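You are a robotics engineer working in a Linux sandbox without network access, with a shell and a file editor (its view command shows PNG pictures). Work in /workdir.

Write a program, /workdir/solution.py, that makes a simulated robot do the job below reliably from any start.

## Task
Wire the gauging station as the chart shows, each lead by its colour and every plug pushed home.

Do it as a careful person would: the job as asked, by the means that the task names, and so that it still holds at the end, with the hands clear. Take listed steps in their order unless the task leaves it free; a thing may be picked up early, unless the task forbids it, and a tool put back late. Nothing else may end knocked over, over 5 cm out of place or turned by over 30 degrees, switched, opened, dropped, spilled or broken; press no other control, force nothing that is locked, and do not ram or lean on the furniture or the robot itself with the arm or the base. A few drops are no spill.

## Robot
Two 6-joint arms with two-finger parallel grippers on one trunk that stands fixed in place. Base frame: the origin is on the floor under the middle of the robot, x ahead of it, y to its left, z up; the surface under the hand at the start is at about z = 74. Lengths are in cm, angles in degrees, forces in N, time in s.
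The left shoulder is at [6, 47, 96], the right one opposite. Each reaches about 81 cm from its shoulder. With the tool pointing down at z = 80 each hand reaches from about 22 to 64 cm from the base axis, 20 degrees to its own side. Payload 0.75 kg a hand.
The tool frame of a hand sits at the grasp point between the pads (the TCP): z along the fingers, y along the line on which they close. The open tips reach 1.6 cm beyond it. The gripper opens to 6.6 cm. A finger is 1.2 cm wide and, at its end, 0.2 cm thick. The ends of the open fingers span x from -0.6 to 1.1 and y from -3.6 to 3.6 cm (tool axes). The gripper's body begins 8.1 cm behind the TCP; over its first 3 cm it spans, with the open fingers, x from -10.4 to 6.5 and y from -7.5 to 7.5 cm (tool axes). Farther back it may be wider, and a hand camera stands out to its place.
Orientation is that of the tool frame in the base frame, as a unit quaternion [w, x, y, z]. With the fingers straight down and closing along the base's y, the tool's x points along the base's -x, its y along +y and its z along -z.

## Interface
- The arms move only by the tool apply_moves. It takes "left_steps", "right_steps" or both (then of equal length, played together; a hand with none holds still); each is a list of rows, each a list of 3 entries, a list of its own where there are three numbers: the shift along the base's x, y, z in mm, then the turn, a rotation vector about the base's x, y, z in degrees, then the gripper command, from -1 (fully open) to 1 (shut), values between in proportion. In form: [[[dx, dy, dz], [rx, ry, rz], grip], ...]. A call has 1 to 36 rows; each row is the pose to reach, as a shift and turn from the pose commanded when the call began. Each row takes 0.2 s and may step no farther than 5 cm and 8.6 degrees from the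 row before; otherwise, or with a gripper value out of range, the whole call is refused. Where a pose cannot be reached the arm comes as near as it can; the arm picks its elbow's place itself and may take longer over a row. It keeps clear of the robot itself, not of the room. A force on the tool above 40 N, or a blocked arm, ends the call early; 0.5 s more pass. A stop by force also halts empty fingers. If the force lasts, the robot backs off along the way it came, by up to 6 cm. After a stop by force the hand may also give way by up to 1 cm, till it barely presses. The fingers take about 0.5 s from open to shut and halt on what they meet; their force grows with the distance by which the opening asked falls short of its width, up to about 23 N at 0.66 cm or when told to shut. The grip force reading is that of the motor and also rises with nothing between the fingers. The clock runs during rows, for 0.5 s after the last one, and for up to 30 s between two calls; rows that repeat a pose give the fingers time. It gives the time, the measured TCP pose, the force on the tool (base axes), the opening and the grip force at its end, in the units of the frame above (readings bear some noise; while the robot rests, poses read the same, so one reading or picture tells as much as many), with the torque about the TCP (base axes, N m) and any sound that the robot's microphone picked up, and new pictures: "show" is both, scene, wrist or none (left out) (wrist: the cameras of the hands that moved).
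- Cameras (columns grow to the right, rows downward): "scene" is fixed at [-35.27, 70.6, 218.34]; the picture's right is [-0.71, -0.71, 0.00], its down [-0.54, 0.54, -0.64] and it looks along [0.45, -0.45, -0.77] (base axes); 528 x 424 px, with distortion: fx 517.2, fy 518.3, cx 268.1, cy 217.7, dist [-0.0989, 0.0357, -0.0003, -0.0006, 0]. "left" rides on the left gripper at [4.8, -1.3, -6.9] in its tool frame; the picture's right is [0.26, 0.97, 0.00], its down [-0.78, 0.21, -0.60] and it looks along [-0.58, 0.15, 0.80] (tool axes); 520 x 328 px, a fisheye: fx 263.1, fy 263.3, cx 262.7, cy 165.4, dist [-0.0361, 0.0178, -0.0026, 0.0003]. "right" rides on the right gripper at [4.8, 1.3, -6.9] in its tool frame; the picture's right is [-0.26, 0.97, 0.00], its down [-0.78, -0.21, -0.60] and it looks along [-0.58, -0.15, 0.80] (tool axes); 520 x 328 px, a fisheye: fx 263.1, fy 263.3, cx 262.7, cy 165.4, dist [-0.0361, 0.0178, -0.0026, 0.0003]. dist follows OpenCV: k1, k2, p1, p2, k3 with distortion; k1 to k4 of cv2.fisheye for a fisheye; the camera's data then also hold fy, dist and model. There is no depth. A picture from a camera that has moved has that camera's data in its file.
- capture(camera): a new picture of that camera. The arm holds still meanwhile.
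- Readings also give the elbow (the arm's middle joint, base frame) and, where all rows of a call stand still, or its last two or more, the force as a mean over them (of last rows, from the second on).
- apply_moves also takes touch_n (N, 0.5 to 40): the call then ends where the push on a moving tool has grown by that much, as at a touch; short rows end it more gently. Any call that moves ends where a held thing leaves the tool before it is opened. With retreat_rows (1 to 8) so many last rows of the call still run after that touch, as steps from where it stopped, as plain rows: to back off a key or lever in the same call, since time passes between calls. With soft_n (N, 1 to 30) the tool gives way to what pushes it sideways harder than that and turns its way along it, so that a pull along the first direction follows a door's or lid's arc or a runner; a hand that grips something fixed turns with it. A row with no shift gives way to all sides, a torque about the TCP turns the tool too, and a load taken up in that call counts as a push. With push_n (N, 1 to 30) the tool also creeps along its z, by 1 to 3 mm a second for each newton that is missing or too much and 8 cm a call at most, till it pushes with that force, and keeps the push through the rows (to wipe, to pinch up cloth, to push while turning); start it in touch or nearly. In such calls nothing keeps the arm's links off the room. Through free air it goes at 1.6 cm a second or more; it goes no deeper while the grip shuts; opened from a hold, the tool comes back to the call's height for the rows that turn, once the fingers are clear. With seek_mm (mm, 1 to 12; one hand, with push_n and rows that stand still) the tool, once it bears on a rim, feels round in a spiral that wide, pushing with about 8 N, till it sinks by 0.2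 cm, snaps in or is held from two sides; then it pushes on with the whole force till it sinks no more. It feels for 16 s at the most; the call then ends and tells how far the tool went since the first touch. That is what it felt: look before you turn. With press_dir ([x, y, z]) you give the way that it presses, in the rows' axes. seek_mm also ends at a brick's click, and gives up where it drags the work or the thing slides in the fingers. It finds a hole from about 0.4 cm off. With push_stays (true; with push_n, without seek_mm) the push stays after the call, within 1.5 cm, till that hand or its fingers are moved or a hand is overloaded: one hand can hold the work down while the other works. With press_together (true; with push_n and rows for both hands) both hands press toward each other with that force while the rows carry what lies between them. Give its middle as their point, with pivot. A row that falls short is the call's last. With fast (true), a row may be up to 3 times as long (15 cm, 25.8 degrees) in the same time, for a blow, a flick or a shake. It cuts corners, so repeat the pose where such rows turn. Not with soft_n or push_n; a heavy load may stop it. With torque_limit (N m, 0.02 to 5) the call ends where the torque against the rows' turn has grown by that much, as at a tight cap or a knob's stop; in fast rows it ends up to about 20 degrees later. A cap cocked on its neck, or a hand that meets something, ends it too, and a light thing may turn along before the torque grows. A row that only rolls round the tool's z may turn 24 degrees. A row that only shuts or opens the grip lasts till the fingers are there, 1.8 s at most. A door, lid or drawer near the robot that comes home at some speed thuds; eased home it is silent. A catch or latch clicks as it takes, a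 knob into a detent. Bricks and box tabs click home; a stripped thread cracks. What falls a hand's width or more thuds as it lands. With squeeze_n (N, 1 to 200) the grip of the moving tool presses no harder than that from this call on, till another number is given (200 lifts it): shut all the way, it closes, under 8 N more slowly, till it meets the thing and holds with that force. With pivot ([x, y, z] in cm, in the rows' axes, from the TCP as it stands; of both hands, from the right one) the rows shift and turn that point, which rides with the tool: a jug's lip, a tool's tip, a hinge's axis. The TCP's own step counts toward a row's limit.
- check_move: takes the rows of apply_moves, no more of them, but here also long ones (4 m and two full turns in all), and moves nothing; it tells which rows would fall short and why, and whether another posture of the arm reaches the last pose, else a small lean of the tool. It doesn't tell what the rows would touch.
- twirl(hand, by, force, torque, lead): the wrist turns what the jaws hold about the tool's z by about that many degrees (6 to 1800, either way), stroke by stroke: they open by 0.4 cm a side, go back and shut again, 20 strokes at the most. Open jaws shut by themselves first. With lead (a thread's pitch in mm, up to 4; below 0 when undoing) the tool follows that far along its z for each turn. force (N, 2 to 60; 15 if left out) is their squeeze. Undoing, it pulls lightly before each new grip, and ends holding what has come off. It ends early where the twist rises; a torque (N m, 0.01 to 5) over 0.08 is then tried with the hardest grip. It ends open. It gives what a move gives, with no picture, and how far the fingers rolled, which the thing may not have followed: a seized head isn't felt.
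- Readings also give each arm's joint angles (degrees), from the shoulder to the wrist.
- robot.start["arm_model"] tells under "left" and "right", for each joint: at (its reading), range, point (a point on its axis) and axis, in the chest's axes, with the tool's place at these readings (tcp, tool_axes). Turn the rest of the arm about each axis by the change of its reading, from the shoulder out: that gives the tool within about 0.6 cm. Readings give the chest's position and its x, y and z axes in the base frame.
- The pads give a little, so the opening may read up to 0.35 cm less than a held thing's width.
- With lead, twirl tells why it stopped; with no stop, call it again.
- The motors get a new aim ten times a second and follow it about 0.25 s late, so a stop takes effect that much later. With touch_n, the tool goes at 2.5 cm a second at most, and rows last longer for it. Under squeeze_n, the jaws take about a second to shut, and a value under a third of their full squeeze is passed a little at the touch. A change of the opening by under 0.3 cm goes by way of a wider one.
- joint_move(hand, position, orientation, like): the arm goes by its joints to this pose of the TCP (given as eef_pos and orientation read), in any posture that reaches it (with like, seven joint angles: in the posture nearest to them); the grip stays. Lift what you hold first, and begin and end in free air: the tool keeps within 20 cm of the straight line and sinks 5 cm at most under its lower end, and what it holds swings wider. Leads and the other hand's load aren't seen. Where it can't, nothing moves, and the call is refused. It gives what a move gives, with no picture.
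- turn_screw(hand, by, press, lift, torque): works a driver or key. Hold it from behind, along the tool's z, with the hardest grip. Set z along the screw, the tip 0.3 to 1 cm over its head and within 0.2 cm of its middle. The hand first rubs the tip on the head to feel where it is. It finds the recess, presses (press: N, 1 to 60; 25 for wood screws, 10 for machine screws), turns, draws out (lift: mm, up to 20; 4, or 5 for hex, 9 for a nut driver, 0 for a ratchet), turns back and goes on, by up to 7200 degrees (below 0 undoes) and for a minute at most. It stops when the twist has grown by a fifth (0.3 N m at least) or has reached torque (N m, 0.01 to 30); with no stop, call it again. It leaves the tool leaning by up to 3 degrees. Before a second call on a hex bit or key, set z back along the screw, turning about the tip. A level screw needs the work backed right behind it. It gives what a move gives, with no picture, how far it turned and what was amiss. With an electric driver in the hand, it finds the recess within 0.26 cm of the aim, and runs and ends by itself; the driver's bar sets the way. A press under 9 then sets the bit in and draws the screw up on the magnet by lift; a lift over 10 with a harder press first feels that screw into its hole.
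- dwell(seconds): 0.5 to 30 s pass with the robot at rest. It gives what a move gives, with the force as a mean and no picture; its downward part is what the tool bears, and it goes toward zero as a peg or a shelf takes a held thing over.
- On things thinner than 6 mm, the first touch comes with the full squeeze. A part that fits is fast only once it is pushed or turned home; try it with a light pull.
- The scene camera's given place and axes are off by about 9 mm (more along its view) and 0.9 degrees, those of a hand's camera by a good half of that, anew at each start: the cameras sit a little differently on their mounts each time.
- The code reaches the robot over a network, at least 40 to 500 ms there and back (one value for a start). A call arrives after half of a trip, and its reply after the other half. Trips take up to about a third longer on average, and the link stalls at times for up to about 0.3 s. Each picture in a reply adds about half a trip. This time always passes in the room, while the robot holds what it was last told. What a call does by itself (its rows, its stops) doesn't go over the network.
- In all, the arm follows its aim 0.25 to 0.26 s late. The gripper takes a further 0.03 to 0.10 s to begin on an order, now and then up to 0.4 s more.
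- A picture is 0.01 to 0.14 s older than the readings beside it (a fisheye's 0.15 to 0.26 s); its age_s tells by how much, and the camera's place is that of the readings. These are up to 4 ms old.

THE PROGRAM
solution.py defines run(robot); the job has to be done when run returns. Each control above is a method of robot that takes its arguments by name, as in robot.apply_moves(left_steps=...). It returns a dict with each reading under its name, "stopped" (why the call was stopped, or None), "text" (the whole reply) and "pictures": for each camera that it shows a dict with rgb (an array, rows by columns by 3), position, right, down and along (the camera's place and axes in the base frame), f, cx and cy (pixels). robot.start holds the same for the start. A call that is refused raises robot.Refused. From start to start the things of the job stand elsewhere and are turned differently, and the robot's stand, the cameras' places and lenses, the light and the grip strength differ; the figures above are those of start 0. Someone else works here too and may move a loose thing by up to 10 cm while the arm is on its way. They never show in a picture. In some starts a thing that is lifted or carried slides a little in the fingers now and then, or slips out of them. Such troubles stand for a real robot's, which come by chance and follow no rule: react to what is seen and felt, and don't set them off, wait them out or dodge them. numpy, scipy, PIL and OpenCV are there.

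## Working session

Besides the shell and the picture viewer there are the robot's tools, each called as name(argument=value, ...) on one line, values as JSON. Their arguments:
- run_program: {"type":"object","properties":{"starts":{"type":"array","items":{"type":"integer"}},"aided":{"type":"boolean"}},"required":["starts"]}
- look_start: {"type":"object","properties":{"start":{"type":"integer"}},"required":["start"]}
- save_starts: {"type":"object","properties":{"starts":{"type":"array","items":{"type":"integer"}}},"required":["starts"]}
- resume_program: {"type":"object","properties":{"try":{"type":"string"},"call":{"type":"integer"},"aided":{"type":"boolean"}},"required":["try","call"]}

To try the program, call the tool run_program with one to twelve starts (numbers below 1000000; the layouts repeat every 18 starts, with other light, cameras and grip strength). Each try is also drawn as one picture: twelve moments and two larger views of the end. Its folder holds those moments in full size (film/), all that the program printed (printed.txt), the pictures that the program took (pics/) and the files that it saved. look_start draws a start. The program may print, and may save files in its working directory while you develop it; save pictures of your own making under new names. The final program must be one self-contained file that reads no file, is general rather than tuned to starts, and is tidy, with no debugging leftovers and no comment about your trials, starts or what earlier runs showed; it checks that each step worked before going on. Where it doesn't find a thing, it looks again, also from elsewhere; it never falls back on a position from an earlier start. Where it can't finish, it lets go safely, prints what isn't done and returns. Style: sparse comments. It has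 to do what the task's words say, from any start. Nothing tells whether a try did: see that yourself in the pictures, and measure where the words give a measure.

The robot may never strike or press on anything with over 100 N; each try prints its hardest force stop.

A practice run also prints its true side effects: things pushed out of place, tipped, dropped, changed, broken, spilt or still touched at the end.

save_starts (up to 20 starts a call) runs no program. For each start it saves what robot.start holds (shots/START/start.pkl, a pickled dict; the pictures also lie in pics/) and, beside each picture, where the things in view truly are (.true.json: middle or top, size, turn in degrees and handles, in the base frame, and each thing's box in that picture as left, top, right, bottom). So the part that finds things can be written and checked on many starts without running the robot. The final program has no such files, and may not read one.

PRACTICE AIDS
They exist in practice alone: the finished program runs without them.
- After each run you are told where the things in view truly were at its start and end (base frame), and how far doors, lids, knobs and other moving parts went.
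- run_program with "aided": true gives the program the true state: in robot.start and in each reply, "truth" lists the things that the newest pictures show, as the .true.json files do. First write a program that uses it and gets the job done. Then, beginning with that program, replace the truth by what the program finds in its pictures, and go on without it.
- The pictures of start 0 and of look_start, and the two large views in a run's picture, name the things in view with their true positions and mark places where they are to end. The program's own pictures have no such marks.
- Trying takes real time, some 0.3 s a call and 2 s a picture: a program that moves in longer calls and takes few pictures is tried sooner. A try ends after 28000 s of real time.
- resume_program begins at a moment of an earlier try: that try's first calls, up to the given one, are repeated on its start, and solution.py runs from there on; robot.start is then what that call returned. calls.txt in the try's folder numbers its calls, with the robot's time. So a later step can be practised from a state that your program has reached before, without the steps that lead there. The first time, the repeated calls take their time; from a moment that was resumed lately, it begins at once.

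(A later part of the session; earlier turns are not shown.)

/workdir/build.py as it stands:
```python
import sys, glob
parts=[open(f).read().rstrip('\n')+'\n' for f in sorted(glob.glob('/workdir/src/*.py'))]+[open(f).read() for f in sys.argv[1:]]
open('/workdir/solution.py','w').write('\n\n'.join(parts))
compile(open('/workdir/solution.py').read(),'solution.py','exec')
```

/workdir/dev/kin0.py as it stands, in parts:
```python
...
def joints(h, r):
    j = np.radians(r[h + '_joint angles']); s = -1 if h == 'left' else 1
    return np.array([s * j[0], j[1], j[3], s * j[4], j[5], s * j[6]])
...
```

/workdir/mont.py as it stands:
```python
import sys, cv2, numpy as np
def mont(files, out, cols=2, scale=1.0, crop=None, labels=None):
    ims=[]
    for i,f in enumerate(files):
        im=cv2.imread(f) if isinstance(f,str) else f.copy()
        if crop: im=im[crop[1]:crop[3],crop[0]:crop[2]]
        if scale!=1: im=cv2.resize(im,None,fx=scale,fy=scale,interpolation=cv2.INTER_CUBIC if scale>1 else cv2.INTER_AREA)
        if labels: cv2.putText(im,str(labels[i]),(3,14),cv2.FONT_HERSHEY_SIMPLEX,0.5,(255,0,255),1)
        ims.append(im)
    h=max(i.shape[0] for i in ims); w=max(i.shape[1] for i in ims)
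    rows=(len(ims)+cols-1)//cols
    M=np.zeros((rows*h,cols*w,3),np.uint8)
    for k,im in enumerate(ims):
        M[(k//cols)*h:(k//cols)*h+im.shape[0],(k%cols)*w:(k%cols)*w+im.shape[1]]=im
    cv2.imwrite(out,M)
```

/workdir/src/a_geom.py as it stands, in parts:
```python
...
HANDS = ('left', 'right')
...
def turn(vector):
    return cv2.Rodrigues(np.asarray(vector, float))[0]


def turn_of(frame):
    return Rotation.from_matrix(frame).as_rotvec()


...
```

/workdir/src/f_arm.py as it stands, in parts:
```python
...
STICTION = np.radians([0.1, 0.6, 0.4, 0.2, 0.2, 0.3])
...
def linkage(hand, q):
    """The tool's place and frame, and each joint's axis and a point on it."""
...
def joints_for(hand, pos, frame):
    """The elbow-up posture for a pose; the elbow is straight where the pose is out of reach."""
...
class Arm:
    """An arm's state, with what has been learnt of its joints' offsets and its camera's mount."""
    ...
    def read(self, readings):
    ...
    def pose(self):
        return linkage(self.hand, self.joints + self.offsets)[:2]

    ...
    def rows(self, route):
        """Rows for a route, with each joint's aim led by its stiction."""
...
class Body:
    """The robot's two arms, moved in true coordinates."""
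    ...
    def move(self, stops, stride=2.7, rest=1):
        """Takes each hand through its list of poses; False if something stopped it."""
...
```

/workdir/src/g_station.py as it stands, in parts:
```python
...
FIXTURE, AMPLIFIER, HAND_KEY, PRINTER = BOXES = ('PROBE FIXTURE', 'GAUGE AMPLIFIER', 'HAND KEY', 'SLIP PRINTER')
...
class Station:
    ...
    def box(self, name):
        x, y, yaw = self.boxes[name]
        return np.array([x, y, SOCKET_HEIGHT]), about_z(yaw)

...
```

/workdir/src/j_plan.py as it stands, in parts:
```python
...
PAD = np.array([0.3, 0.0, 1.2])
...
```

View /workdir/v/a.png

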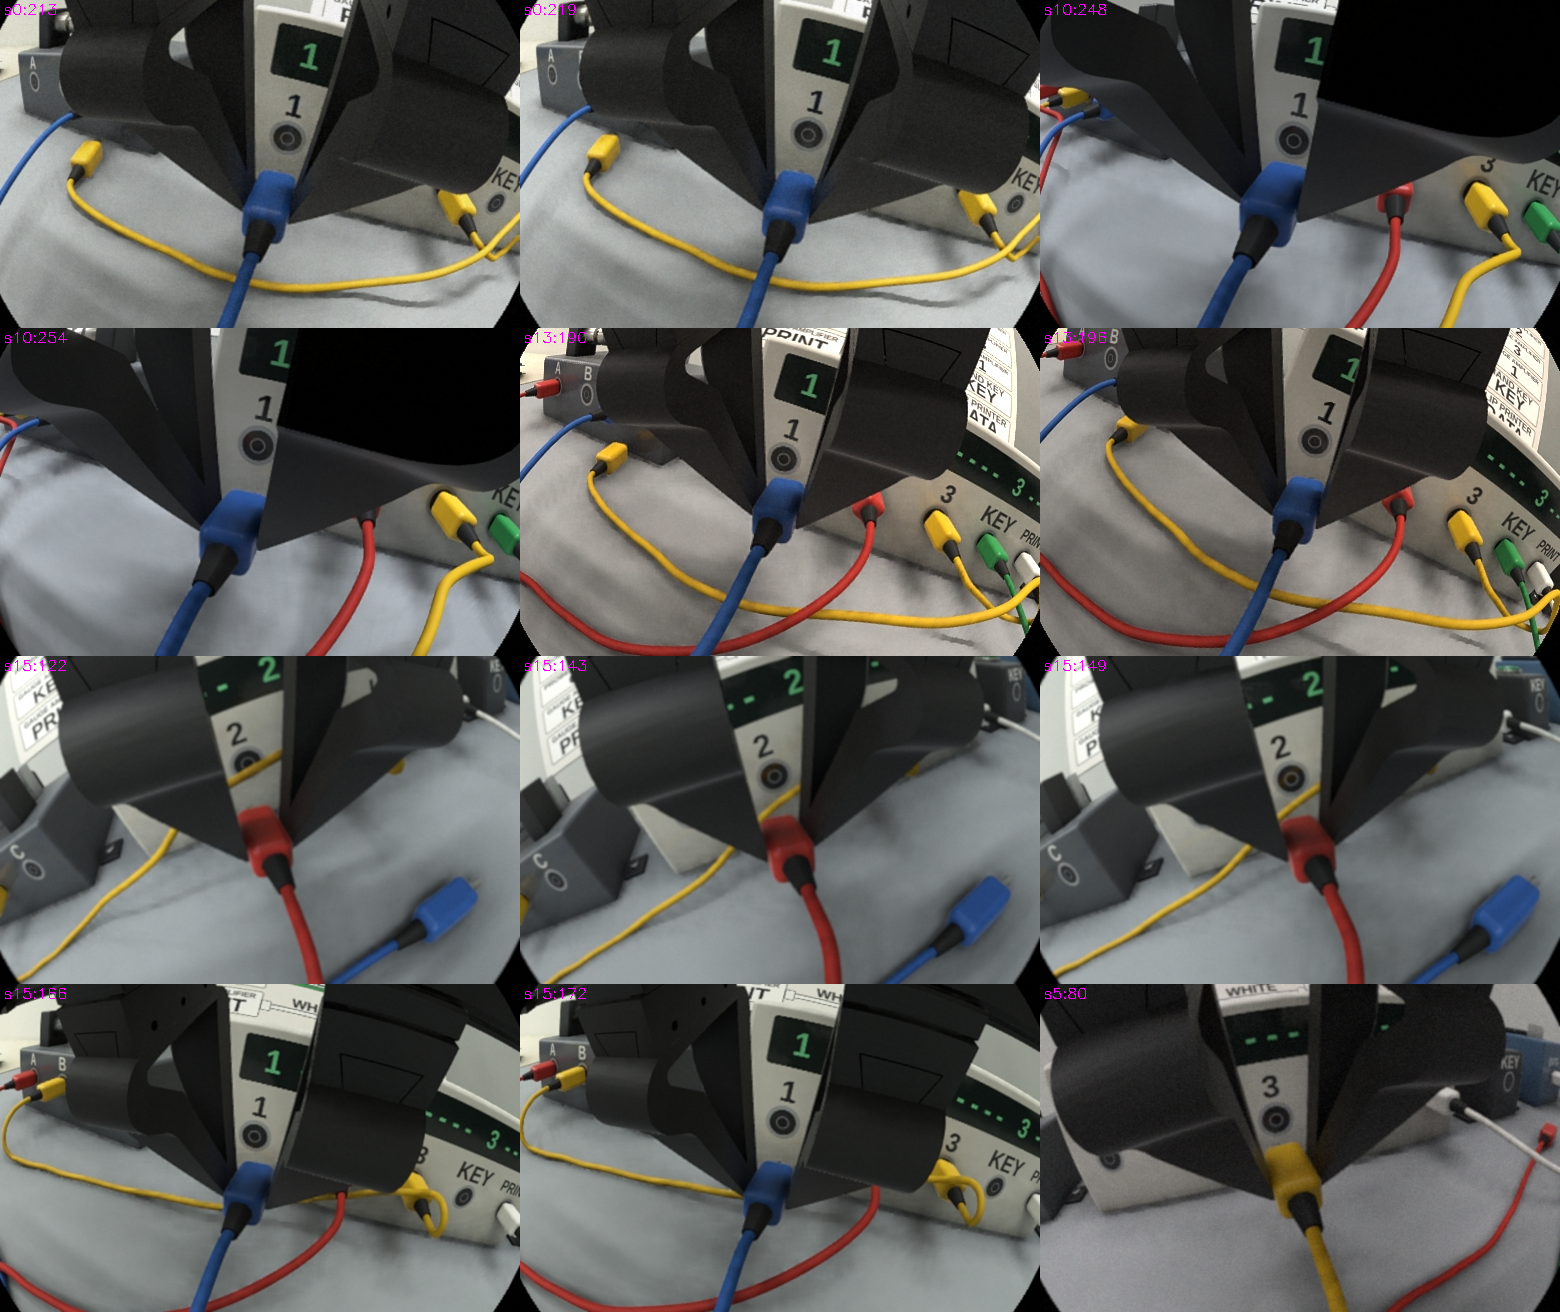

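```bash
cd /workdir && cat > dev/c1.py <<'E'
import sys,re,pickle,numpy as np
np.set_printoptions(precision=2,suppress=True,linewidth=200)
R=[]
for d in sys.argv[1:]:
    S,L=pickle.load(open(d+'/log.pkl','rb'))
    if d==sys.argv[1]:
        for t in L[250][2]['truth'][:40]:
            if 'amp' in t['name'] or t['name']=='blue plug': print(t)
    ev=open(d+'/events.txt').read().split('\n')
    for i,l in enumerate(ev):
        if 'STEP' in l: p=l.split(); col,sock=p[2],p[3]; hand='left' if ' left ' in l else 'right'
        if ' front ' in l:
            n=int(l.split()[0]); est=np.array(re.search(r'\[(.*?)\]',l).group(1).split(),float)
            m=re.search(r'\(\[(.*?)\], (\d+)',l)
            if not m: continue
            tr=np.array(m.group(1).split(','),float)
            res=next(x for x in ev[i:] if 'pushed' in x)
            R.append((d,n,col,sock,hand,est,tr,int(m.group(2)),'ok' in res,res))
pickle.dump(R,open('/tmp/front.pkl','wb'))
for r in R:
    if r[5][0]>0: continue
    home=[np.array(re.search(r'\(\[(.*?)\]',q[9]).group(1).split(','),float) for q in R if q[0]==r[0] and q[8] and q[2:4]==r[2:4] and abs(q[6][1]-r[6][1])<2]
    if not home: continue
    e=r[6]-home[0]
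    print(r[0][9:],r[1],r[2][0],r[3],r[4][0],r[5],'true',e.round(1),r[7],'diff',(e-r[5]+[1,0,0]).round(2),'' if r[8] else 'MISS')
E
python3 dev/c1.py runs/013_start{0,5,10,13,15,17} | cut -c1-330
```

```text
{'name': 'blue plug', 'centre': [50.1, 16.5, 78.0], 'size': [1.5, 1.5, 5.0], 'yaw': -111.0, 'tilt': 90, 'foot_top_z': [77.2, 78.8]}
{'name': 'blue plug', 'centre': [50.1, 3.8, 78.0], 'size': [1.5, 1.5, 5.0], 'yaw': 93.0, 'tilt': 90, 'foot_top_z': [77.2, 78.8]}
start0 33 y B l [-0.4   0.06 -0.07] true [-1.3  0.1  0. ] 88 diff [0.1  0.04 0.07] 
start0 50 y 3 r [-0.38 -0.07 -0.18] true [-1.3 -0.1 -0.1] 89 diff [ 0.08 -0.03  0.08] 
start0 72 g KEY r [-0.32 -0.07 -0.08] true [-1.3  0.   0.1] 89 diff [0.02 0.07 0.18] 
start0 162 w DATA r [-0.51 -0.07 -0.12] true [-1.5  0.1  0.1] 89 diff [0.01 0.17 0.22] 
start0 182 w PRINT r [-0.26 -0.07 -0.09] true [-1.3  0.   0. ] 89 diff [-0.04  0.07  0.09] 
start0 199 b C l [-0.3   0.   -0.11] true [-1.2  0.   0. ] 88 diff [0.1  0.   0.11] 
start0 216 b 1 l [-0.18 -0.08  0.18] true [-1.1 -0.1  0.3] 90 diff [ 0.08 -0.02  0.12] MISS
start0 222 b 1 l [-0.28  0.08 -0.1 ] true [-1.2  0.1  0.1] 89 diff [0.08 0.02 0.2 ] 
start0 269 r 2 r [-0.11 -0.18  0.02] true [-1.  -0.3  0.1] 90 diff [ 0.11 -0.12  0.08] 
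start0 286 r A l [-0.32 -0.05 -0.07] true [-1.3  0.   0. ] 88 diff [0.02 0.05 0.07] 
start5 32 w DATA r [-0.31 -0.01 -0.1 ] true [-1.1  0.   0. ] 88 diff [0.21 0.01 0.1 ] 
start5 49 w PRINT r [-0.38  0.1  -0.12] true [-1.1  0.1 -0.2] 89 diff [ 0.28  0.   -0.08] 
start5 66 y B l [-0.33  0.01  0.  ] true [-1.2  0.   0.1] 88 diff [ 0.13 -0.01  0.1 ] 
start5 83 y 3 r [-0.38  0.   -0.12] true [-1.3  0.1 -0.1] 89 diff [0.08 0.1  0.02] MISS
start5 103 y 3 r [-0.37 -0.04 -0.05] true [-1.2  0.   0. ] 89 diff [0.17 0.04 0.05] 
start5 135 r 2 r [-0.32 -0.07 -0.07] true [-1.2 -0.1  0. ] 90 diff [ 0.12 -0.03  0.07] 
start5 152 r A l [-0.26 -0.13  0.05] true [-1.3 -0.2  0.1] 88 diff [-0.04 -0.07  0.05] 
start5 181 g KEY r [-0.4  -0.13 -0.07] true [-1.1 -0.1 -0.1] 88 diff [ 0.3   0.03 -0.03] 
start5 198 g KEY r [-0.31 -0.1  -0.03] true [-1.1  0.   0. ] 90 diff [0.21 0.1  0.03] 
start5 216 b 1 r [-0.27  0.02 -0.01] true [-1.2  0.   0.1] 89 diff [ 0.07 -0.02  0.11] 
start5 237 b C l [-0.5   0.14 -0.41] true [-1.4  0.1 -0.4] 88 diff [ 0.1  -0.04  0.01] 
start10 28 w DATA r [-0.34 -0.06 -0.01] true [-1.3  0.   0.1] 89 diff [0.04 0.06 0.11] 
start10 59 w PRINT r [-0.42 -0.06 -0.16] true [-1.4 -0.1 -0.1] 89 diff [ 0.02 -0.04  0.06] 
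start10 76 y 3 r [-0.35  0.03 -0.08] true [-1.3  0.   0. ] 89 diff [ 0.05 -0.03  0.08] 
start10 93 y B l [-0.39  0.22 -0.12] true [-1.4  0.2 -0.1] 89 diff [-0.01 -0.02  0.02] 
start10 111 r A l [-0.35  0.01 -0.08] true [-1.3 -0.1  0. ] 89 diff [ 0.05 -0.11  0.08] 
start10 186 g KEY r [-0.3  -0.03 -0.02] true [-1.2  0.   0. ] 89 diff [0.1  0.03 0.02] 
start10 206 g KEY r [-0.38 -0.02 -0.02] true [-1.4  0.   0.1] 90 diff [-0.02  0.02  0.12] 
start10 231 b C l [-0.42 -0.08 -0.09] true [-1.4 -0.2  0. ] 90 diff [ 0.02 -0.12  0.09] 
start10 251 b 1 l [-0.32 -0.12  0.05] true [-1.3 -0.2  0.1] 90 diff [ 0.02 -0.08  0.05] MISS
start10 259 b 1 l [-0.29 -0.06  0.02] true [-1.2 -0.2  0.2] 90 diff [ 0.09 -0.14  0.18] MISS
start10 265 b 1 l [-0.36 -0.05  0.  ] true [-1.3 -0.1  0.1] 90 diff [ 0.06 -0.05  0.1 ] MISS
start10 287 b 1 l [-0.38  0.05 -0.23] true [-1.3 -0.1 -0.2] 90 diff [ 0.08 -0.15  0.03] 
start13 28 y B l [-0.41  0.17 -0.17] true [-1.4  0.   0. ] 89 diff [ 0.01 -0.17  0.17] 
start13 47 y 3 r [-0.26 -0.04 -0.06] true [-1.4  0.   0.1] 89 diff [-0.14  0.04  0.16] 
start13 66 g KEY r [-0.33  0.01 -0.08] true [-1.5  0.   0.1] 89 diff [-0.17 -0.01  0.18] 
start13 87 g KEY r [-0.34 -0.02  0.01] true [-1.5  0.   0.3] 90 diff [-0.16  0.02  0.29] 
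start13 106 w DATA r [-0.32 -0.04 -0.04] true [-1.4  0.   0. ] 89 diff [-0.08  0.04  0.04] 
start13 123 w PRINT r [-0.31 -0.02 -0.02] true [-1.4 -0.1  0.1] 89 diff [-0.09 -0.08  0.12] 
start13 140 r A l [-0.37  0.09 -0.05] true [-1.4  0.   0.1] 89 diff [-0.03 -0.09  0.15] 
start13 159 r 2 r [-0.23 -0.02 -0.01] true [-1.2 -0.1  0.1] 90 diff [ 0.03 -0.08  0.11] 
start13 176 b C l [-0.4   0.03 -0.1 ] true [-1.4  0.   0. ] 89 diff [ 0.   -0.03  0.1 ] 
start13 193 b 1 l [-0.28  0.11 -0.38] true [-1.3  0.  -0.2] 90 diff [-0.02 -0.11  0.18] MISS
start13 199 b 1 l [-0.32  0.04 -0.01] true [-1.4  0.   0.2] 89 diff [-0.08 -0.04  0.21] 
start15 28 w DATA r [-0.38 -0.18 -0.02] true [-1.  -0.2  0. ] 88 diff [ 0.38 -0.02  0.02] 
start15 49 y B l [-0.28  0.06 -0.13] true [-1.2  0.   0. ] 88 diff [ 0.08 -0.06  0.13] 
start15 70 y 3 r [-0.34 -0.08 -0.03] true [-1.1 -0.1  0. ] 88 diff [ 0.24 -0.02  0.03] 
start15 87 w PRINT r [-0.32 -0.1  -0.02] true [-1.  -0.1 -0.1] 88 diff [ 0.32  0.   -0.08] 
start15 104 r A l [-0.38  0.1  -0.11] true [-1.4  0.1  0.1] 88 diff [-0.02  0.    0.21] 
start15 125 r 2 r [-0.32  0.05  0.07] true [-1.5  0.   0.4] 89 diff [-0.18 -0.05  0.33] MISS
start15 146 r 2 r [-0.27  0.08 -0.09] true [-1.1  0.1 -0.1] 90 diff [ 0.17  0.02 -0.01] MISS
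start15 152 r 2 r [-0.28 -0.01 -0.14] true [-1.   0.  -0.1] 90 diff [0.28 0.01 0.04] 
start15 169 b 1 l [-0.38 -0.08 -0.14] true [-1.3  0.   0. ] 90 diff [0.08 0.08 0.14] MISS
start15 175 b 1 l [-0.31 -0.    0.06] true [-1.3  0.   0.2] 89 diff [0.01 0.   0.14] 
start15 192 b C l [-0.24 -0.02 -0.09] true [-1.1 -0.1  0. ] 88 diff [ 0.14 -0.08  0.09] 
start15 209 g KEY r [-0.33 -0.1  -0.09] true [-0.9 -0.1  0.1] 88 diff [ 0.43 -0.    0.19] 
start15 228 g KEY r [-0.17 -0.01 -0.05] true [-0.9  0.   0. ] 90 diff [0.27 0.01 0.05] 
start17 29 w DATA r [-0.29  0.08 -0.04] true [-1.2  0.2  0. ] 90 diff [0.09 0.12 0.04] 
start17 46 w PRINT r [-0.28  0.03 -0.02] true [-1.2  0.   0.1] 90 diff [ 0.08 -0.03  0.12] 
start17 63 y B l [-0.24  0.11 -0.01] true [-1.2  0.   0.1] 89 diff [ 0.04 -0.11  0.11] 
start17 82 y 3 r [-0.19 -0.21  0.03] true [-1.2 -0.2  0.2] 90 diff [-0.01  0.01  0.17] 
start17 99 r A l [-0.14  0.07 -0.  ] true [-1.2  0.   0.1] 89 diff [-0.06 -0.07  0.1 ] 
start17 116 r 2 r [-0.41 -0.04 -0.09] true [-1.4 -0.1  0. ] 90 diff [ 0.01 -0.06  0.09] 
start17 133 g KEY r [-0.28 -0.03 -0.16] true [-1.2  0.1 -0.1] 89 diff [0.08 0.13 0.06] 
start17 150 g KEY r [-0.33 -0.15 -0.1 ] true [-1.3 -0.2  0. ] 90 diff [ 0.03 -0.05  0.1 ] 
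start17 167 b C l [-0.38  0.02 -0.05] true [-1.4  0.   0. ] 89 diff [-0.02 -0.02  0.05] 
start17 184 b 1 l [-0.3   0.01 -0.15] true [-1.3  0.1  0. ] 89 diff [-0.    0.09  0.15] 
```

```bash
cd /workdir && cat > dev/c2.py <<'E'
from lib import *
D={h:[] for h in HANDS}
for d in sys.argv[1:]:
    S,L=pickle.load(open(d+'/log.pkl','rb'))
    arms={h:Arm(h,S) for h in HANDS}; cmd={h:None for h in HANDS}
    for h in HANDS: cmd[h]=linkage(h,arms[h].joints)[:2]
    for k,(n,kw,r) in enumerate(L):
        if n!='apply_moves': continue
        for h in HANDS:
            a=arms[h]; a.read(r); rows=kw.get(h+'_steps')
            if rows is None: continue
            if r['stopped']: cmd[h]=linkage(h,a.joints)[:2] if 'now the measured' in r['stopped'] else None; continue
            if 'push_n' in kw or cmd[h] is None: cmd[h]=None; continue
            cmd[h]=(cmd[h][0]+np.array(rows[-1][0])/10, turn(np.radians(rows[-1][1]))@cmd[h][1])
            pos,frame,axes,pts=linkage(h,a.joints)
            tau=np.cross(axes,pos-pts)@np.array(r[h+'_wrist_force'])/100+axes@np.array(r[h+'_torque'])
            D[h].append(np.r_[joints_for(h,*cmd[h])-a.joints,tau,pos[2]])
for h in HANDS:
    A=np.array(D[h]); print(h,len(A))
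    for j in range(6):
        x,y=np.degrees(A[:,j]),A[:,6+j]; m=np.abs(x)<3
        p=np.polyfit(x[m],y[m],1); q=np.polyfit(y[m],x[m],1)
        print(j,'lag pct',np.percentile(x,[5,25,50,75,95]),'tau pct',np.percentile(y,[5,25,50,75,95]),'Nm/deg',round(p[0],2),round(1/q[0],2),'corr',np.corrcoef(x[m],y[m])[0,1].round(2))
S,L=pickle.load(open('runs/013_start15/log.pkl','rb'))
for k in (168,169,175,176,27,28,29): print(k+1,{a:b for a,b in L[k][1].items() if 'steps' not in a}); print(L[k][2]['text'][:700] if k in(169,175,28) else (L[k][2]['left_wrist_force'],L[k][2]['right_wrist_force']))
E
python3 dev/c2.py runs/013_start{0,5,10,13,15,17}
```

```text
left 322
0 lag pct [-0.96 -0.32 -0.01  0.21  0.87] tau pct [-0.68 -0.27  0.07  0.49  1.04] Nm/deg 0.19 6.25 corr 0.17
1 lag pct [-1.22 -0.42  0.45  1.    1.5 ] tau pct [-2.27 -0.41  0.27  0.8   3.  ] Nm/deg -0.89 -3.09 corr -0.54
2 lag pct [-1.65 -0.75 -0.04  0.93  2.39] tau pct [-3.49 -1.59  2.25  3.3   4.04] Nm/deg -0.76 -6.51 corr -0.34
3 lag pct [-1.36 -0.52  0.08  0.89  2.06] tau pct [-0.47 -0.23 -0.08  0.1   0.26] Nm/deg 0.03 1.53 corr 0.15
4 lag pct [-3.18 -1.55 -0.19  0.32  0.84] tau pct [-2.48 -0.35  1.    1.85  2.62] Nm/deg 0.21 10.57 corr 0.14
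5 lag pct [-1.72 -0.87 -0.22  0.45  1.29] tau pct [-0.1  -0.05  0.    0.05  0.08] Nm/deg 0.0 1.29 corr 0.05
right 641
0 lag pct [-0.92 -0.19  0.03  0.33  0.95] tau pct [-1.02 -0.4  -0.08  0.21  0.85] Nm/deg 0.1 10.72 corr 0.1
1 lag pct [-1.26 -0.3   0.39  0.94  1.73] tau pct [-2.39 -0.58  0.27  0.8   3.15] Nm/deg -0.79 -3.54 corr -0.47
2 lag pct [-1.3  -0.53  0.15  1.13  2.47] tau pct [-3.41 -1.74  1.94  3.43  4.28] Nm/deg -0.9 -6.46 corr -0.37
3 lag pct [-2.05 -1.1  -0.02  0.56  1.25] tau pct [-0.35 -0.12  0.07  0.25  0.5 ] Nm/deg 0.01 7.93 corr 0.03
4 lag pct [-3.26 -1.46 -0.23  0.22  0.67] tau pct [-2.25 -0.32  0.83  1.9   2.85] Nm/deg 0.05 49.29 corr 0.03
5 lag pct [-1.21 -0.31  0.19  0.96  2.07] tau pct [-0.08 -0.04  0.01  0.06  0.11] Nm/deg 0.01 0.74 corr 0.09
169 {}
([-8.7, 10.1, 4.1], [-2.2, 1.3, -1.7])
170 {'push_n': 14, 'press_dir': [0.9999831223395389, -0.005809908438765143, 0.0], 'seek_mm': 4}
t: 385.6
left_eef_pos: [48.88, 2.42, 79.18]
left_orientation: [0.213, 0.036, 0.975, -0.045]
left_wrist_force: [0.8, -0.4, 0.8]
left_mean force: [-14.12, 6.48, 1.5]
left_torque: [0.04, 0.17, 0.05]
left_width: 1.4
left_gripper_force: 24.0
left_joint angles: [50.8, 52.7, 0.0, 61.3, -20.1, 47.3, 57.9]
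left_elbow: [23.39, 25.7, 109.5]
right_eef_pos: [30.61, -49.9, 100.18]
right_orientation: [0.097, -0.266, 0.959, 0.024]
right_wrist_force: [-0.7, -0.2, -1.0]
right_mean force: [-1.37, 0.97, -0.72]
right_torque: [-0.08, -0.05, -0.03]
right_width: 2.51
right_gripper_force: 0.1
right_joint angles: [-12.9, -25.9, 0.0, 127.1, 8.2, 70.4, -46.1]
right_elbow: [-1.49, -45.3, 125.59]
left joints allow a turn
176 {'push_n': 14, 'press_dir': [0.9999831223395389, -0.005809908438765143, 0.0], 'seek_mm': 4}
t: 396.4
left_eef_pos: [49.77, 3.42, 79.51]
left_orientation: [0.231, 0.015, 0.972, -0.032]
left_wrist_force: [-2.8, 3.8, 1.3]
left_mean force: [-16.6, 16.4, 6.27]
left_torque: [-0.26, -0.17, -0.09]
left_width: 1.4
left_gripper_force: 24.2
left_joint angles: [50.5, 52.3, 0.0, 62.0, -24.2, 47.7, 62.3]
left_elbow: [23.41, 25.9, 109.6]
right_eef_pos: [30.61, -49.9, 100.19]
right_orientation: [0.097, -0.266, 0.959, 0.024]
right_wrist_force: [-0.9, 1.2, -0.7]
right_mean force: [-0.76, 0.5, -0.28]
right_torque: [-0.09, -0.02, -0.01]
right_width: 2.51
right_gripper_force: 0.0
right_joint angles: [-12.9, -25.8, 0.0, 127.1, 8.2, 70.4, -46.1]
right_elbow: [-1.49, -45.3, 125.59]
left joints allow a tur
177 {'push_n': 14, 'press_dir': [0.9999831223395389, -0.005809908438765143, 0.0]}
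([7.8, -10.8, 3.1], [-0.2, 0.0, 0.1])
28 {}
([-2.6, -2.2, -1.0], [-8.5, -2.8, 3.4])
29 {'push_n': 14, 'press_dir': [0.9999770542479454, -0.006774287977472352, 0.0], 'seek_mm': 4}
t: 65.9
left_eef_pos: [30.25, 49.88, 100.22]
left_orientation: [0.096, 0.266, 0.959, -0.03]
left_wrist_force: [-2.0, -0.3, -0.1]
left_mean force: [-1.99, -0.92, -0.59]
left_torque: [0.06, -0.05, 0.01]
left_width: 6.59
left_gripper_force: 0.1
left_joint angles: [-13.6, -26.2, 0.0, 127.3, 8.8, 71.2, -46.8]
left_elbow: [-1.7, 45.09, 125.48]
right_eef_pos: [50.09, -41.86, 79.21]
right_orientation: [0.145, -0.021, 0.981, -0.124]
right_wrist_force: [2.5, 0.9, 3.0]
right_mean force: [-17.07, -2.24, 6.47]
right_torque: [-0.03, -0.05, -0.01]
right_width: 1.4
right_gripper_force: 24.4
right_joint angles: [14.5, 27.7, 0.0, 109.6, -33.0, 33.8, 38.2]
right_elbow: [24.6, -42.19, 119.79]
right joints allow
30 {'push_n': 14, 'press_dir': [0.9999770542479454, -0.006774287977472352, 0.0]}
([-2.1, -1.5, 0.0], [-21.4, -1.3, 15.0])
```

```bash
cd /workdir && cat > dev/c2.py <<'E'
from lib import *
D={h:[] for h in HANDS}
for d in sys.argv[1:]:
    S,L=pickle.load(open(d+'/log.pkl','rb'))
    arms={h:Arm(h,S) for h in HANDS}; last={h:None for h in HANDS}
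    for k,(n,kw,r) in enumerate(L):
        if n!='apply_moves': continue
        for h in HANDS:
            a=arms[h]; q0=a.joints; a.read(r); rows=kw.get(h+'_steps')
            pos,frame,axes,pts=linkage(h,a.joints)
            tau=np.cross(axes,pos-pts)@np.array(r[h+'_wrist_force'])/100+axes@np.array(r[h+'_torque'])
            if rows is not None and not r['stopped'] and 'push_n' not in kw and last[h] is not None and 0<np.linalg.norm(rows[-1][0])<40 and np.linalg.norm(rows[-1][1])<6:
                p0,f0=linkage(h,q0)[:2]
                dq=joints_for(h,p0+np.array(rows[-1][0])/10,turn(np.radians(rows[-1][1]))@f0)-q0
                D[h].append(np.r_[dq-(a.joints-q0),tau-last[h],tau])
            last[h]=tau
for h in HANDS:
    A=np.array(D[h]); print(h,len(A))
    for j in range(6):
        x,y=np.degrees(A[:,j]),A[:,6+j]; m=np.abs(x)<3
        p=np.polyfit(x[m],y[m],1); q=np.polyfit(y[m],x[m],1)
        print(j,'dlag',np.percentile(x,[5,25,50,75,95]),'dtau',np.percentile(y,[5,25,50,75,95]),'Nm/deg',round(p[0],2),round(1/q[0],2),'corr',np.corrcoef(x[m],y[m])[0,1].round(2),'tau',np.percentile(A[:,12+j],[5,50,95]))
E
python3 dev/c2.py runs/013_start{0,5,10,13,15,17}
```

```text
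left 184
0 dlag [-0.3  -0.08  0.02  0.13  0.31] dtau [-0.74 -0.27  0.    0.33  1.06] Nm/deg -0.15 -47.2 corr -0.06 tau [-0.61  0.12  1.01]
1 dlag [-0.49 -0.15 -0.03  0.13  0.78] dtau [-1.38 -0.32  0.17  0.71  2.68] Nm/deg -0.84 -7.46 corr -0.34 tau [-2.02  0.18  1.85]
2 dlag [-0.76 -0.36 -0.04  0.2   0.55] dtau [-3.6  -0.32  0.3   2.28  5.32] Nm/deg -4.8 -8.65 corr -0.74 tau [-2.41  2.71  4.41]
3 dlag [-0.53 -0.17  0.03  0.2   0.44] dtau [-0.43 -0.14 -0.01  0.12  0.38] Nm/deg -0.2 -3.0 corr -0.26 tau [-0.39 -0.14  0.23]
4 dlag [-0.54 -0.17  0.01  0.23  0.57] dtau [-1.81 -0.18  0.08  1.27  2.75] Nm/deg 0.18 97.64 corr 0.04 tau [-1.25  1.58  2.64]
5 dlag [-0.54 -0.25 -0.01  0.25  0.63] dtau [-0.11 -0.03  0.01  0.06  0.16] Nm/deg 0.03 1.25 corr 0.17 tau [-0.09  0.03  0.09]
right 294
0 dlag [-0.26 -0.09 -0.01  0.09  0.23] dtau [-1.39 -0.42 -0.07  0.28  0.94] Nm/deg -0.99 -10.27 corr -0.31 tau [-1.1  -0.24  0.76]
1 dlag [-0.45 -0.14  0.    0.12  0.81] dtau [-2.36 -0.32  0.13  0.93  2.63] Nm/deg -0.58 -13.32 corr -0.21 tau [-2.28  0.27  1.59]
2 dlag [-1.02 -0.42 -0.06  0.16  0.71] dtau [-5.38 -0.37  0.27  2.32  5.64] Nm/deg -5.12 -7.24 corr -0.84 tau [-2.54  3.19  4.69]
3 dlag [-0.52 -0.19 -0.02  0.18  0.51] dtau [-0.41 -0.12  0.01  0.18  0.71] Nm/deg -0.12 -7.95 corr -0.12 tau [-0.31  0.19  0.54]
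4 dlag [-0.46 -0.15  0.06  0.24  0.55] dtau [-2.58 -0.18  0.12  1.17  3.18] Nm/deg 0.47 69.01 corr 0.08 tau [-1.58  1.82  2.97]
5 dlag [-0.64 -0.2  -0.01  0.25  0.7 ] dtau [-0.18 -0.07 -0.01  0.03  0.13] Nm/deg 0.01 5.36 corr 0.04 tau [-0.09 -0.03  0.1 ]
```

```bash
cd /workdir && cat > dev/exp7.py <<'E'
import pickle
np.set_printoptions(precision=2, suppress=True, linewidth=200)
K = np.array([43, 265, 227, 10.4, 37.1, 10.4]) * 100
def run(robot):
    S, L = pickle.load(open('/workdir/runs/013_start15/log.pkl', 'rb')); boxes, cal = pickle.load(open('/workdir/runs/013_start15/cal.pkl', 'rb'))
    h = 'left'; arm = Arm(h, S); arm.offsets, arm.mount = cal[h]; arm.read(robot.start); arm.grip = 1.0
    way = Station(boxes).box(AMPLIFIER)[1][:, 0]
    p0, f0 = arm.pose; q0 = arm.joints.copy()
    arm.lag = STICTION * np.sign(joints_for(h, p0 + 0.3 * way, f0) - arm.offsets - arm.joints)
    cmd = [q0 + arm.lag]; out = []
    def go(q, tag, n=3):
        a, b = linkage(h, cmd[0])[:2], linkage(h, q)[:2]
        rows = [[(10 * (b[0] - a[0]) * s).tolist(), (np.degrees(turn_of(b[1] @ a[1].T)) * s).tolist(), 1.0] for s in [.5] + [1] * n]
        r = robot.apply_moves(left_steps=rows); arm.read(r); cmd[0] = arm.joints if r['stopped'] else q
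        t = min((t for t in r['truth'] if t['name'] == 'blue plug'), key=lambda t: t['centre'][1]) if r.get('truth') else {}
        out.append((tag, q, arm.joints, r['left_mean force'], r['left_torque']))
        print(tag, arm.pose[0] - p0, 'lag', np.degrees(q - arm.joints).round(1), 'F', np.round(r['left_mean force'], 1), r['left_torque'], t.get('centre'), t.get('tilt'), re.findall(r'^heard: (.*)', r['text'], re.M), (r['stopped'] or '')[25:60])
        return r
    lead = arm.lag.copy()
    for d in (0.25, 0.5, 0.75, 1.0, 1.2, 1.4):
        q = joints_for(h, p0 + d * way, f0) - arm.offsets + lead
        go(q, f'd{d}')
    pos, frame, axes, pts = linkage(h, q + arm.offsets)
    unitlag = np.cross(axes, pos + frame @ PAD + 2 * way - pts) @ way / K
    print('lag per N', np.degrees(unitlag))
    for F in (1, 2, 4, 6, 8, 10):
        r = go(q + F * unitlag, f'F{F}')
        if 'snap' in r['text'] or r['stopped']: break
    if not r['stopped']: go(q + F / 2 * unitlag, 'half')
    go(q, 'F0')
    for j, d in enumerate((1.5, 1.0, 1.0, 4, 2, 4)):
        for s in (1, -1): go(q + s * np.radians(d) * np.eye(6)[j], f'j{j}{s:+d}')
        go(q, 'back', 2); out.pop()
    pickle.dump(out, open('out.pkl', 'wb'))
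E
python3 build.py dev/exp7.py
```

```text
(no output)
```

resume_program(try="013_start15", call=169, aided=true)

```text
start 15: the program crashed; ended at 396 s after 12 calls; force stops 7, the hardest at 40 N; side effects: gs blue lead b is still touched; picture: runs/014_start15/film.png
truly, at the start (base frame, cm): red lead middle [40.0, -1.6, 74.3]; red plug middle [42.3, 20.6, 74.7], turned 65.0 degrees; red plug middle [37.0, -23.8, 74.7], turned -77.0 degrees; yellow lead middle [42.0, -5.7, 74.4]; yellow plug middle [35.4, 15.7, 74.8], turned 109.0 degrees; yellow plug middle [46.7, -27.7, 74.7], turned -40.0 degrees; blue lead middle [38.0, 10.2, 74.4]; blue plug middle [36.9, 26.6, 74.7], turned 6.0 degrees; blue plug middle [40.0, -6.2, 75.0], turned 6.0 degrees; green lead middle [34.8, -17.6, 74.3]; green plug middle [33.8, -1.1, 74.7], turned 112.0 degrees; green plug middle [35.8, -34.0, 74.7], turned -54.0 degrees; white lead middle [44.7, -12.5, 74.4]; white plug middle [48.4, 7.5, 74.7], turned 48.0 degrees; white plug middle [41.1, -32.5, 74.7], turned -124.0 degrees
truly, at the end (base frame, cm): red lead middle [41.2, 13.4, 75.8]; red plug middle [50.1, 28.5, 78.0], turned -92.0 degrees; red plug middle [50.1, -1.6, 78.0], turned -89.0 degrees; yellow lead middle [46.8, 7.5, 76.0]; yellow plug middle [50.0, 22.4, 77.9], turned 136.0 degrees; yellow plug middle [50.1, -7.0, 78.0], turned -87.0 degrees; blue lead middle [39.3, 11.0, 75.3]; blue plug middle [37.2, 26.4, 74.7], turned 143.0 degrees; blue plug middle [49.1, 2.9, 77.5], turned 94.0 degrees; green lead middle [35.0, -17.5, 74.3]; green plug middle [33.5, -1.1, 74.7], turned 105.0 degrees; green plug middle [35.8, -33.9, 74.7], turned -97.0 degrees; white lead middle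 [41.2, -30.0, 75.9]; white plug middle [50.1, -17.8, 78.0], turned 92.0 degrees; white plug middle [50.1, -42.5, 78.0], turned 90.0 degrees; wiring chart middle [79.0, 3.7, 92.3], turned -81.0 degrees
d0.25 [ 0.33 -0.06  0.01] lag [ 0.1  0.5 -0.3 -0.3  0.4  0. ] F [-10.2  12.2   3. ] [-0.07, -0.17, -0.07] [49.1, 3.6, 78.0] 90 [] 
d0.5 [ 0.42 -0.1   0.01] lag [ 0.2  0.7 -0.5 -0.2  0.4  0.1] F [-11.5  13.5   3.2] [-0.15, -0.2, -0.14] [49.2, 3.6, 78.0] 90 [] 
d0.75 [ 0.43 -0.14 -0.04] lag [ 0.4  0.7 -0.6 -0.1  0.   0.4] F [-15.4  16.4   5. ] [-0.11, -0.24, -0.04] [49.2, 3.5, 77.9] 89 [] 
d1.0 [ 0.39 -0.3  -0.22] lag [ 0.7  0.6 -0.7  0.   0.1  0.3] F [-13.9  14.4   4.2] [0.05, -0.1, -0.03] [49.1, 3.4, 77.8] 89 [] 
d1.2 [ 0.39 -0.35 -0.26] lag [ 0.8  0.8 -1.1  0.   0.3  0.4] F [-15.4  14.9   4.2] [-0.02, -0.11, -0.07] [49.1, 3.3, 77.7] 89 [] 
d1.4 [ 0.39 -0.58 -0.32] lag [ 1.1  0.6 -0.9  0.3  0.2  0.2] F [-16.8  16.6   3.9] [-0.15, -0.14, -0.09] [49.1, 3.1, 77.7] 89 [] 
lag per N [ 0.57 -0.03 -0.05  0.69 -0.12 -0.  ]
F1 [ 0.4  -0.63 -0.35] lag [ 1.8  0.3 -0.5  0.7 -0.4  0.2] F [-18.4  17.6   4.9] [-0.31, 0.16, 0.07] [49.2, 3.1, 77.7] 89 [] 
F2 [ 0.41 -0.65 -0.36] lag [ 2.4  0.2 -0.5  1.3 -0.6  0.2] F [-19.6  15.    5.9] [-0.2, 0.18, 0.11] [49.2, 3.0, 77.6] 89 [] 
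F4 [ 0.43 -0.66 -0.39] lag [ 3.7  0.1 -0.6  1.9 -0.8  0.3] F [-16.7   6.4   4.7] [0.0, 0.48, 0.27] [49.2, 3.0, 77.6] 90 [] 
F6 [ 0.44 -0.66 -0.43] lag [ 5.  -0.  -0.8  2.2 -1.   0.7] F [-18.    2.7   4.2] [0.15, 0.65, 0.37] [49.2, 3.0, 77.6] 90 [] 
F8 [ 0.45 -0.65 -0.45] lag [ 6.3 -0.1 -0.9  3.1 -1.3  0.2] F [-33.3  18.8   5. ] [-0.37, 0.51, 0.21] [49.2, 3.0, 77.6] 90 [] 
Traceback (most recent call last):
  File "solution.py", line 1462, in run
    r = go(q + F * unitlag, f'F{F}')
  File "solution.py", line 1451, in go
    out.append((tag, q, arm.joints, r['left_mean force'], r['left_torque']))
                                    ~^^^^^^^^^^^^^^^^^^^
KeyError: 'left_mean force'
```

```bash
cd /workdir && cat > dev/exp8.py <<'E'
import pickle
np.set_printoptions(precision=2, suppress=True, linewidth=200)
def run(robot):
    S, L = pickle.load(open('/workdir/runs/013_start15/log.pkl', 'rb')); boxes, cal = pickle.load(open('/workdir/runs/013_start15/cal.pkl', 'rb'))
    class R:
        start = S
        def apply_moves(s, **k): s.last = robot.apply_moves(**k); return s.last
    rb = R(); body = Body(rb)
    h = 'left'; arm = body.arms[h]; arm.offsets, arm.mount = cal[h]; arm.read(robot.start); arm.grip = 1.0
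    F = Station(boxes).box(AMPLIFIER)[1]
    p0, f0 = arm.pose
    tipl = (np.array([51.3, 3.7, 78]) - F @ [0.38, 0.08, 0.14] - p0) @ f0
    arm.lag = STICTION * np.sign(joints_for(h, p0 + 0.3 * F[:, 0], f0) - arm.offsets - arm.joints)
    def pose(gap, y, z): return p0 + F @ [0.38 - gap, y + 0.08, z + 0.14], f0
    def state():
        p, f = arm.pose
        t = min((t for t in rb.last['truth'] if t['name'] == 'blue plug'), key=lambda t: t['centre'][1])
        return np.r_[(p + f @ tipl - [51.3, 3.7, 78]) @ F, t['centre'], t['tilt'], t['yaw']]
    out = []
    for z in (0, -0.15, 0.15, -0.3, 0.3):
        for y in (0, 0.12, 0.24, 0.36, -0.12, -0.24):
            body.move({h: [pose(1.6, y, z)]}, 0.8)
            body.move({h: [pose(0.15, y, z)]}, 0.5); a = state()
            body.move({h: [pose(-0.6, y, z)]}, 0.25); b = state()
            out.append((y, z, a, b))
            print(f'{y:.2f} {z:.2f}', a[:3], '%.1f %.1f %.1f' % tuple(a[3:6]), '>', b[:3], '%.1f %.1f %.1f %d' % tuple(b[3:7]), 'IN' if b[3] > 49.35 else '', body.sounds)
    pickle.dump(out, open('out.pkl', 'wb'))
E
python3 build.py dev/exp8.py
```

```text
(no output)
```

resume_program(try="013_start15", call=169, aided=true)

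```text
start 15: the program ran to its end; ended at 534 s after 90 calls; force stops 0; side effects: gs blue lead b is still touched; picture: runs/015_start15/film.png
truly, at the start (base frame, cm): red lead middle [40.0, -1.6, 74.3]; red plug middle [42.3, 20.6, 74.7], turned 65.0 degrees; red plug middle [37.0, -23.8, 74.7], turned -77.0 degrees; yellow lead middle [42.0, -5.7, 74.4]; yellow plug middle [35.4, 15.7, 74.8], turned 109.0 degrees; yellow plug middle [46.7, -27.7, 74.7], turned -40.0 degrees; blue lead middle [38.0, 10.2, 74.4]; blue plug middle [36.9, 26.6, 74.7], turned 6.0 degrees; blue plug middle [40.0, -6.2, 75.0], turned 6.0 degrees; green lead middle [34.8, -17.6, 74.3]; green plug middle [33.8, -1.1, 74.7], turned 112.0 degrees; green plug middle [35.8, -34.0, 74.7], turned -54.0 degrees; white lead middle [44.7, -12.5, 74.4]; white plug middle [48.4, 7.5, 74.7], turned 48.0 degrees; white plug middle [41.1, -32.5, 74.7], turned -124.0 degrees
truly, at the end (base frame, cm): red lead middle [41.1, 13.4, 75.9]; red plug middle [50.1, 28.5, 78.0], turned -93.0 degrees; red plug middle [50.1, -1.6, 78.0], turned -93.0 degrees; yellow lead middle [46.8, 7.5, 76.0]; yellow plug middle [50.0, 22.4, 77.9], turned 136.0 degrees; yellow plug middle [50.1, -7.0, 78.0], turned -87.0 degrees; blue lead middle [39.4, 11.3, 76.0]; blue plug middle [37.1, 26.7, 74.7], turned 152.0 degrees; blue plug middle [49.2, 3.2, 78.4], turned 20.0 degrees; green lead middle [35.0, -17.5, 74.3]; green plug middle [33.5, -1.1, 74.7], turned 105.0 degrees; green plug middle [35.8, -33.9, 74.7], turned -97.0 degrees; white lead middle [41.2, -30.0, 75.9]; white plug middle [50.1, -17.8, 78.0], turned 92.0 degrees; white plug middle [50.1, -42.5, 78.0], turned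 90.0 degrees; wiring chart middle [79.0, 3.7, 92.3], turned -81.0 degrees
 49.1 3.7 78.9 > [ 0.01 -0.31 -0.16] 49.2 3.5 78.0 89  []
0.24 0.00 [-0.02 -0.01  0.84] 49.1 3.8 78.9 > [ 0.18 -0.   -0.12] 49.3 3.8 78.0 89  []
0.36 0.00 [-0.08  0.21  0.65] 49.1 4.0 78.7 > [ 0.16  0.01 -0.02] 49.3 3.8 78.1 87  []
-0.12 0.00 [-0.16 -0.29  0.77] 49.0 3.5 78.9 > [ 0.01 -0.56 -0.09] 49.1 3.2 78.1 87  []
-0.24 0.00 [-0.05 -0.3   0.75] 49.1 3.5 78.9 > [ 0.03 -0.75 -0.14] 49.1 3.0 78.0 87  []
0.00 -0.15 [-0.08 -0.34  0.54] 49.1 3.4 78.7 > [ 0.21  0.   -0.06] 49.4 3.8 78.1 88 IN []
0.12 -0.15 [-0.04 -0.06  0.62] 49.1 3.7 78.7 > [ 0.26 -0.02 -0.02] 49.4 3.8 78.1 87 IN []
0.24 -0.15 [-0.17  0.03  0.47] 49.0 3.8 78.6 > [0.28 0.   0.02] 49.4 3.8 78.1 86 IN []
0.36 -0.15 [-0.02  0.07  0.7 ] 49.1 3.9 78.8 > [0.11 0.02 0.05] 49.3 3.8 78.2 85  []
-0.12 -0.15 [-0.05 -0.36  0.65] 49.1 3.4 78.8 > [ 0.01 -0.57 -0.35] 49.1 3.2 77.8 85  []
-0.24 -0.15 [-0.13 -0.38  0.61] 49.0 3.4 78.7 > [ 0.06 -0.63 -0.16] 49.1 3.1 78.0 85  []
0.00 0.15 [-0.03 -0.21  0.9 ] 49.1 3.6 79.0 > [ 0.13 -0.15  0.01] 49.2 3.6 78.2 85  []
0.12 0.15 [-0.09 -0.19  0.95] 49.0 3.6 79.1 > [0.24 0.02 0.14] 49.4 3.8 78.3 83 IN []
0.24 0.15 [-0.01  0.13  0.8 ] 49.1 3.9 78.9 > [0.28 0.06 0.22] 49.4 3.8 78.4 81 IN []
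0.36 0.15 [-0.05  0.17  0.92] 49.1 3.9 79.1 > [0.18 0.08 0.27] 49.3 3.8 78.4 80  []
-0.12 0.15 [ 0.04 -0.42  1.05] 49.1 3.3 79.1 > [ 0.05 -0.51 -0.03] 49.2 3.3 78.1 80  []
-0.24 0.15 [-0.09 -0.46  0.79] 49.0 3.3 78.9 > [ 0.06 -0.5   0.07] 49.2 3.3 78.2 80  []
0.00 -0.30 [-0.07 -0.15  0.52] 49.0 3.6 78.6 > [ 0.05 -0.47 -0.31] 49.2 3.3 77.8 80  []
0.12 -0.30 [-0.18  0.06  0.32] 48.9 3.8 78.4 > [0.41 0.02 0.23] 49.5 3.8 78.4 81 IN []
0.24 -0.30 [-0.04 -0.02  0.42] 49.1 3.8 78.5 > [0.34 0.01 0.22] 49.4 3.8 78.4 81 IN []
0.36 -0.30 [-0.13  0.2   0.05] 49.0 4.0 78.2 > [0.33 0.05 0.24] 49.4 3.8 78.4 81 IN []
-0.12 -0.30 [-0.22 -0.32  0.4 ] 48.9 3.4 78.5 > [ 0.05 -0.8  -0.34] 49.2 3.0 77.8 81  []
-0.24 -0.30 [-0.04 -0.43  0.43] 49.1 3.3 78.6 > [ 0.07 -0.55 -0.42] 49.2 3.2 77.7 81  []
0.00 0.30 [-0.03 -0.26  1.14] 49.1 3.5 79.2 > [ 0.04 -0.47  0.15] 49.2 3.3 78.3 81  []
0.12 0.30 [-0.11 -0.12  1.03] 49.0 3.7 79.1 > [0.27 0.03 0.32] 49.4 3.8 78.5 79 IN []
0.24 0.30 [-0.12  0.01  1.11] 49.0 3.8 79.2 > [0.27 0.07 0.38] 49.4 3.8 78.5 77 IN []
0.36 0.30 [-0.11  0.07  0.95] 49.0 3.8 79.1 > [0.2  0.08 0.42] 49.3 3.8 78.6 76  []
-0.12 0.30 [-0.09 -0.4   1.03] 49.0 3.4 79.2 > [ 0.1  -0.6   0.34] 49.2 3.2 78.5 76  []
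-0.24 0.30 [-0.11 -0.45  1.06] 49.0 3.3 79.2 > [ 0.1 -0.6  0.2] 49.2 3.2 78.4 76  []
```

```bash
cd /workdir && cat > dev/exp9.py <<'E'
import pickle
np.set_printoptions(precision=2, suppress=True, linewidth=200)
def run(robot):
    S, L = pickle.load(open('/workdir/runs/013_start15/log.pkl', 'rb')); boxes, cal = pickle.load(open('/workdir/runs/013_start15/cal.pkl', 'rb'))
    h = 'left'; arm = Arm(h, S); arm.read(robot.start)
    p0, f0 = arm.pose; cmd = [np.zeros(3)]; out = []
    def go(xs, tag='', show=True):
        rows = [[(10 * (np.array(x) - cmd[0])).tolist(), [0, 0, 0], 1.0] for x in xs]
        r = robot.apply_moves(left_steps=rows); arm.read(r); cmd[0] = np.array(xs[-1], float)
        lag = np.degrees(joints_for(h, p0 + cmd[0], f0) - arm.joints)
        out.append((cmd[0], arm.joints))
        if show: print(tag, cmd[0], arm.pose[0] - p0 - cmd[0], 'lag', lag.round(1))
    def line(a, b, n, rest=1): return [np.array(a) + (np.array(b) - a) * s for s in list(np.linspace(0, 1, n + 1)[1:]) + [1] * rest]
    def to(x, n, rest=1, tag='', z=0): go(line(cmd[0], [x, 0, z], n, rest), tag)
    to(-4, 5); to(-4, 5, tag='wait')
    for x in (-3.6, -3.2, -2.8, -2.4, -2, -1.6, -1.2): to(x, 2)
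    for x in (-1.6, -2, -2.4, -2.8, -3.2, -4): to(x, 2)
    to(-2.5, 3, tag='3 rows'); to(-2.5, 5, tag='wait'); to(-4, 3); to(-2.5, 12, tag='12 rows'); to(-4, 12); to(-2.5, 1, tag='1 row'); to(-1, 3, tag='on')
    pickle.dump(out, open('out.pkl', 'wb'))
E
python3 build.py dev/exp9.py
```

```text
(no output)
```

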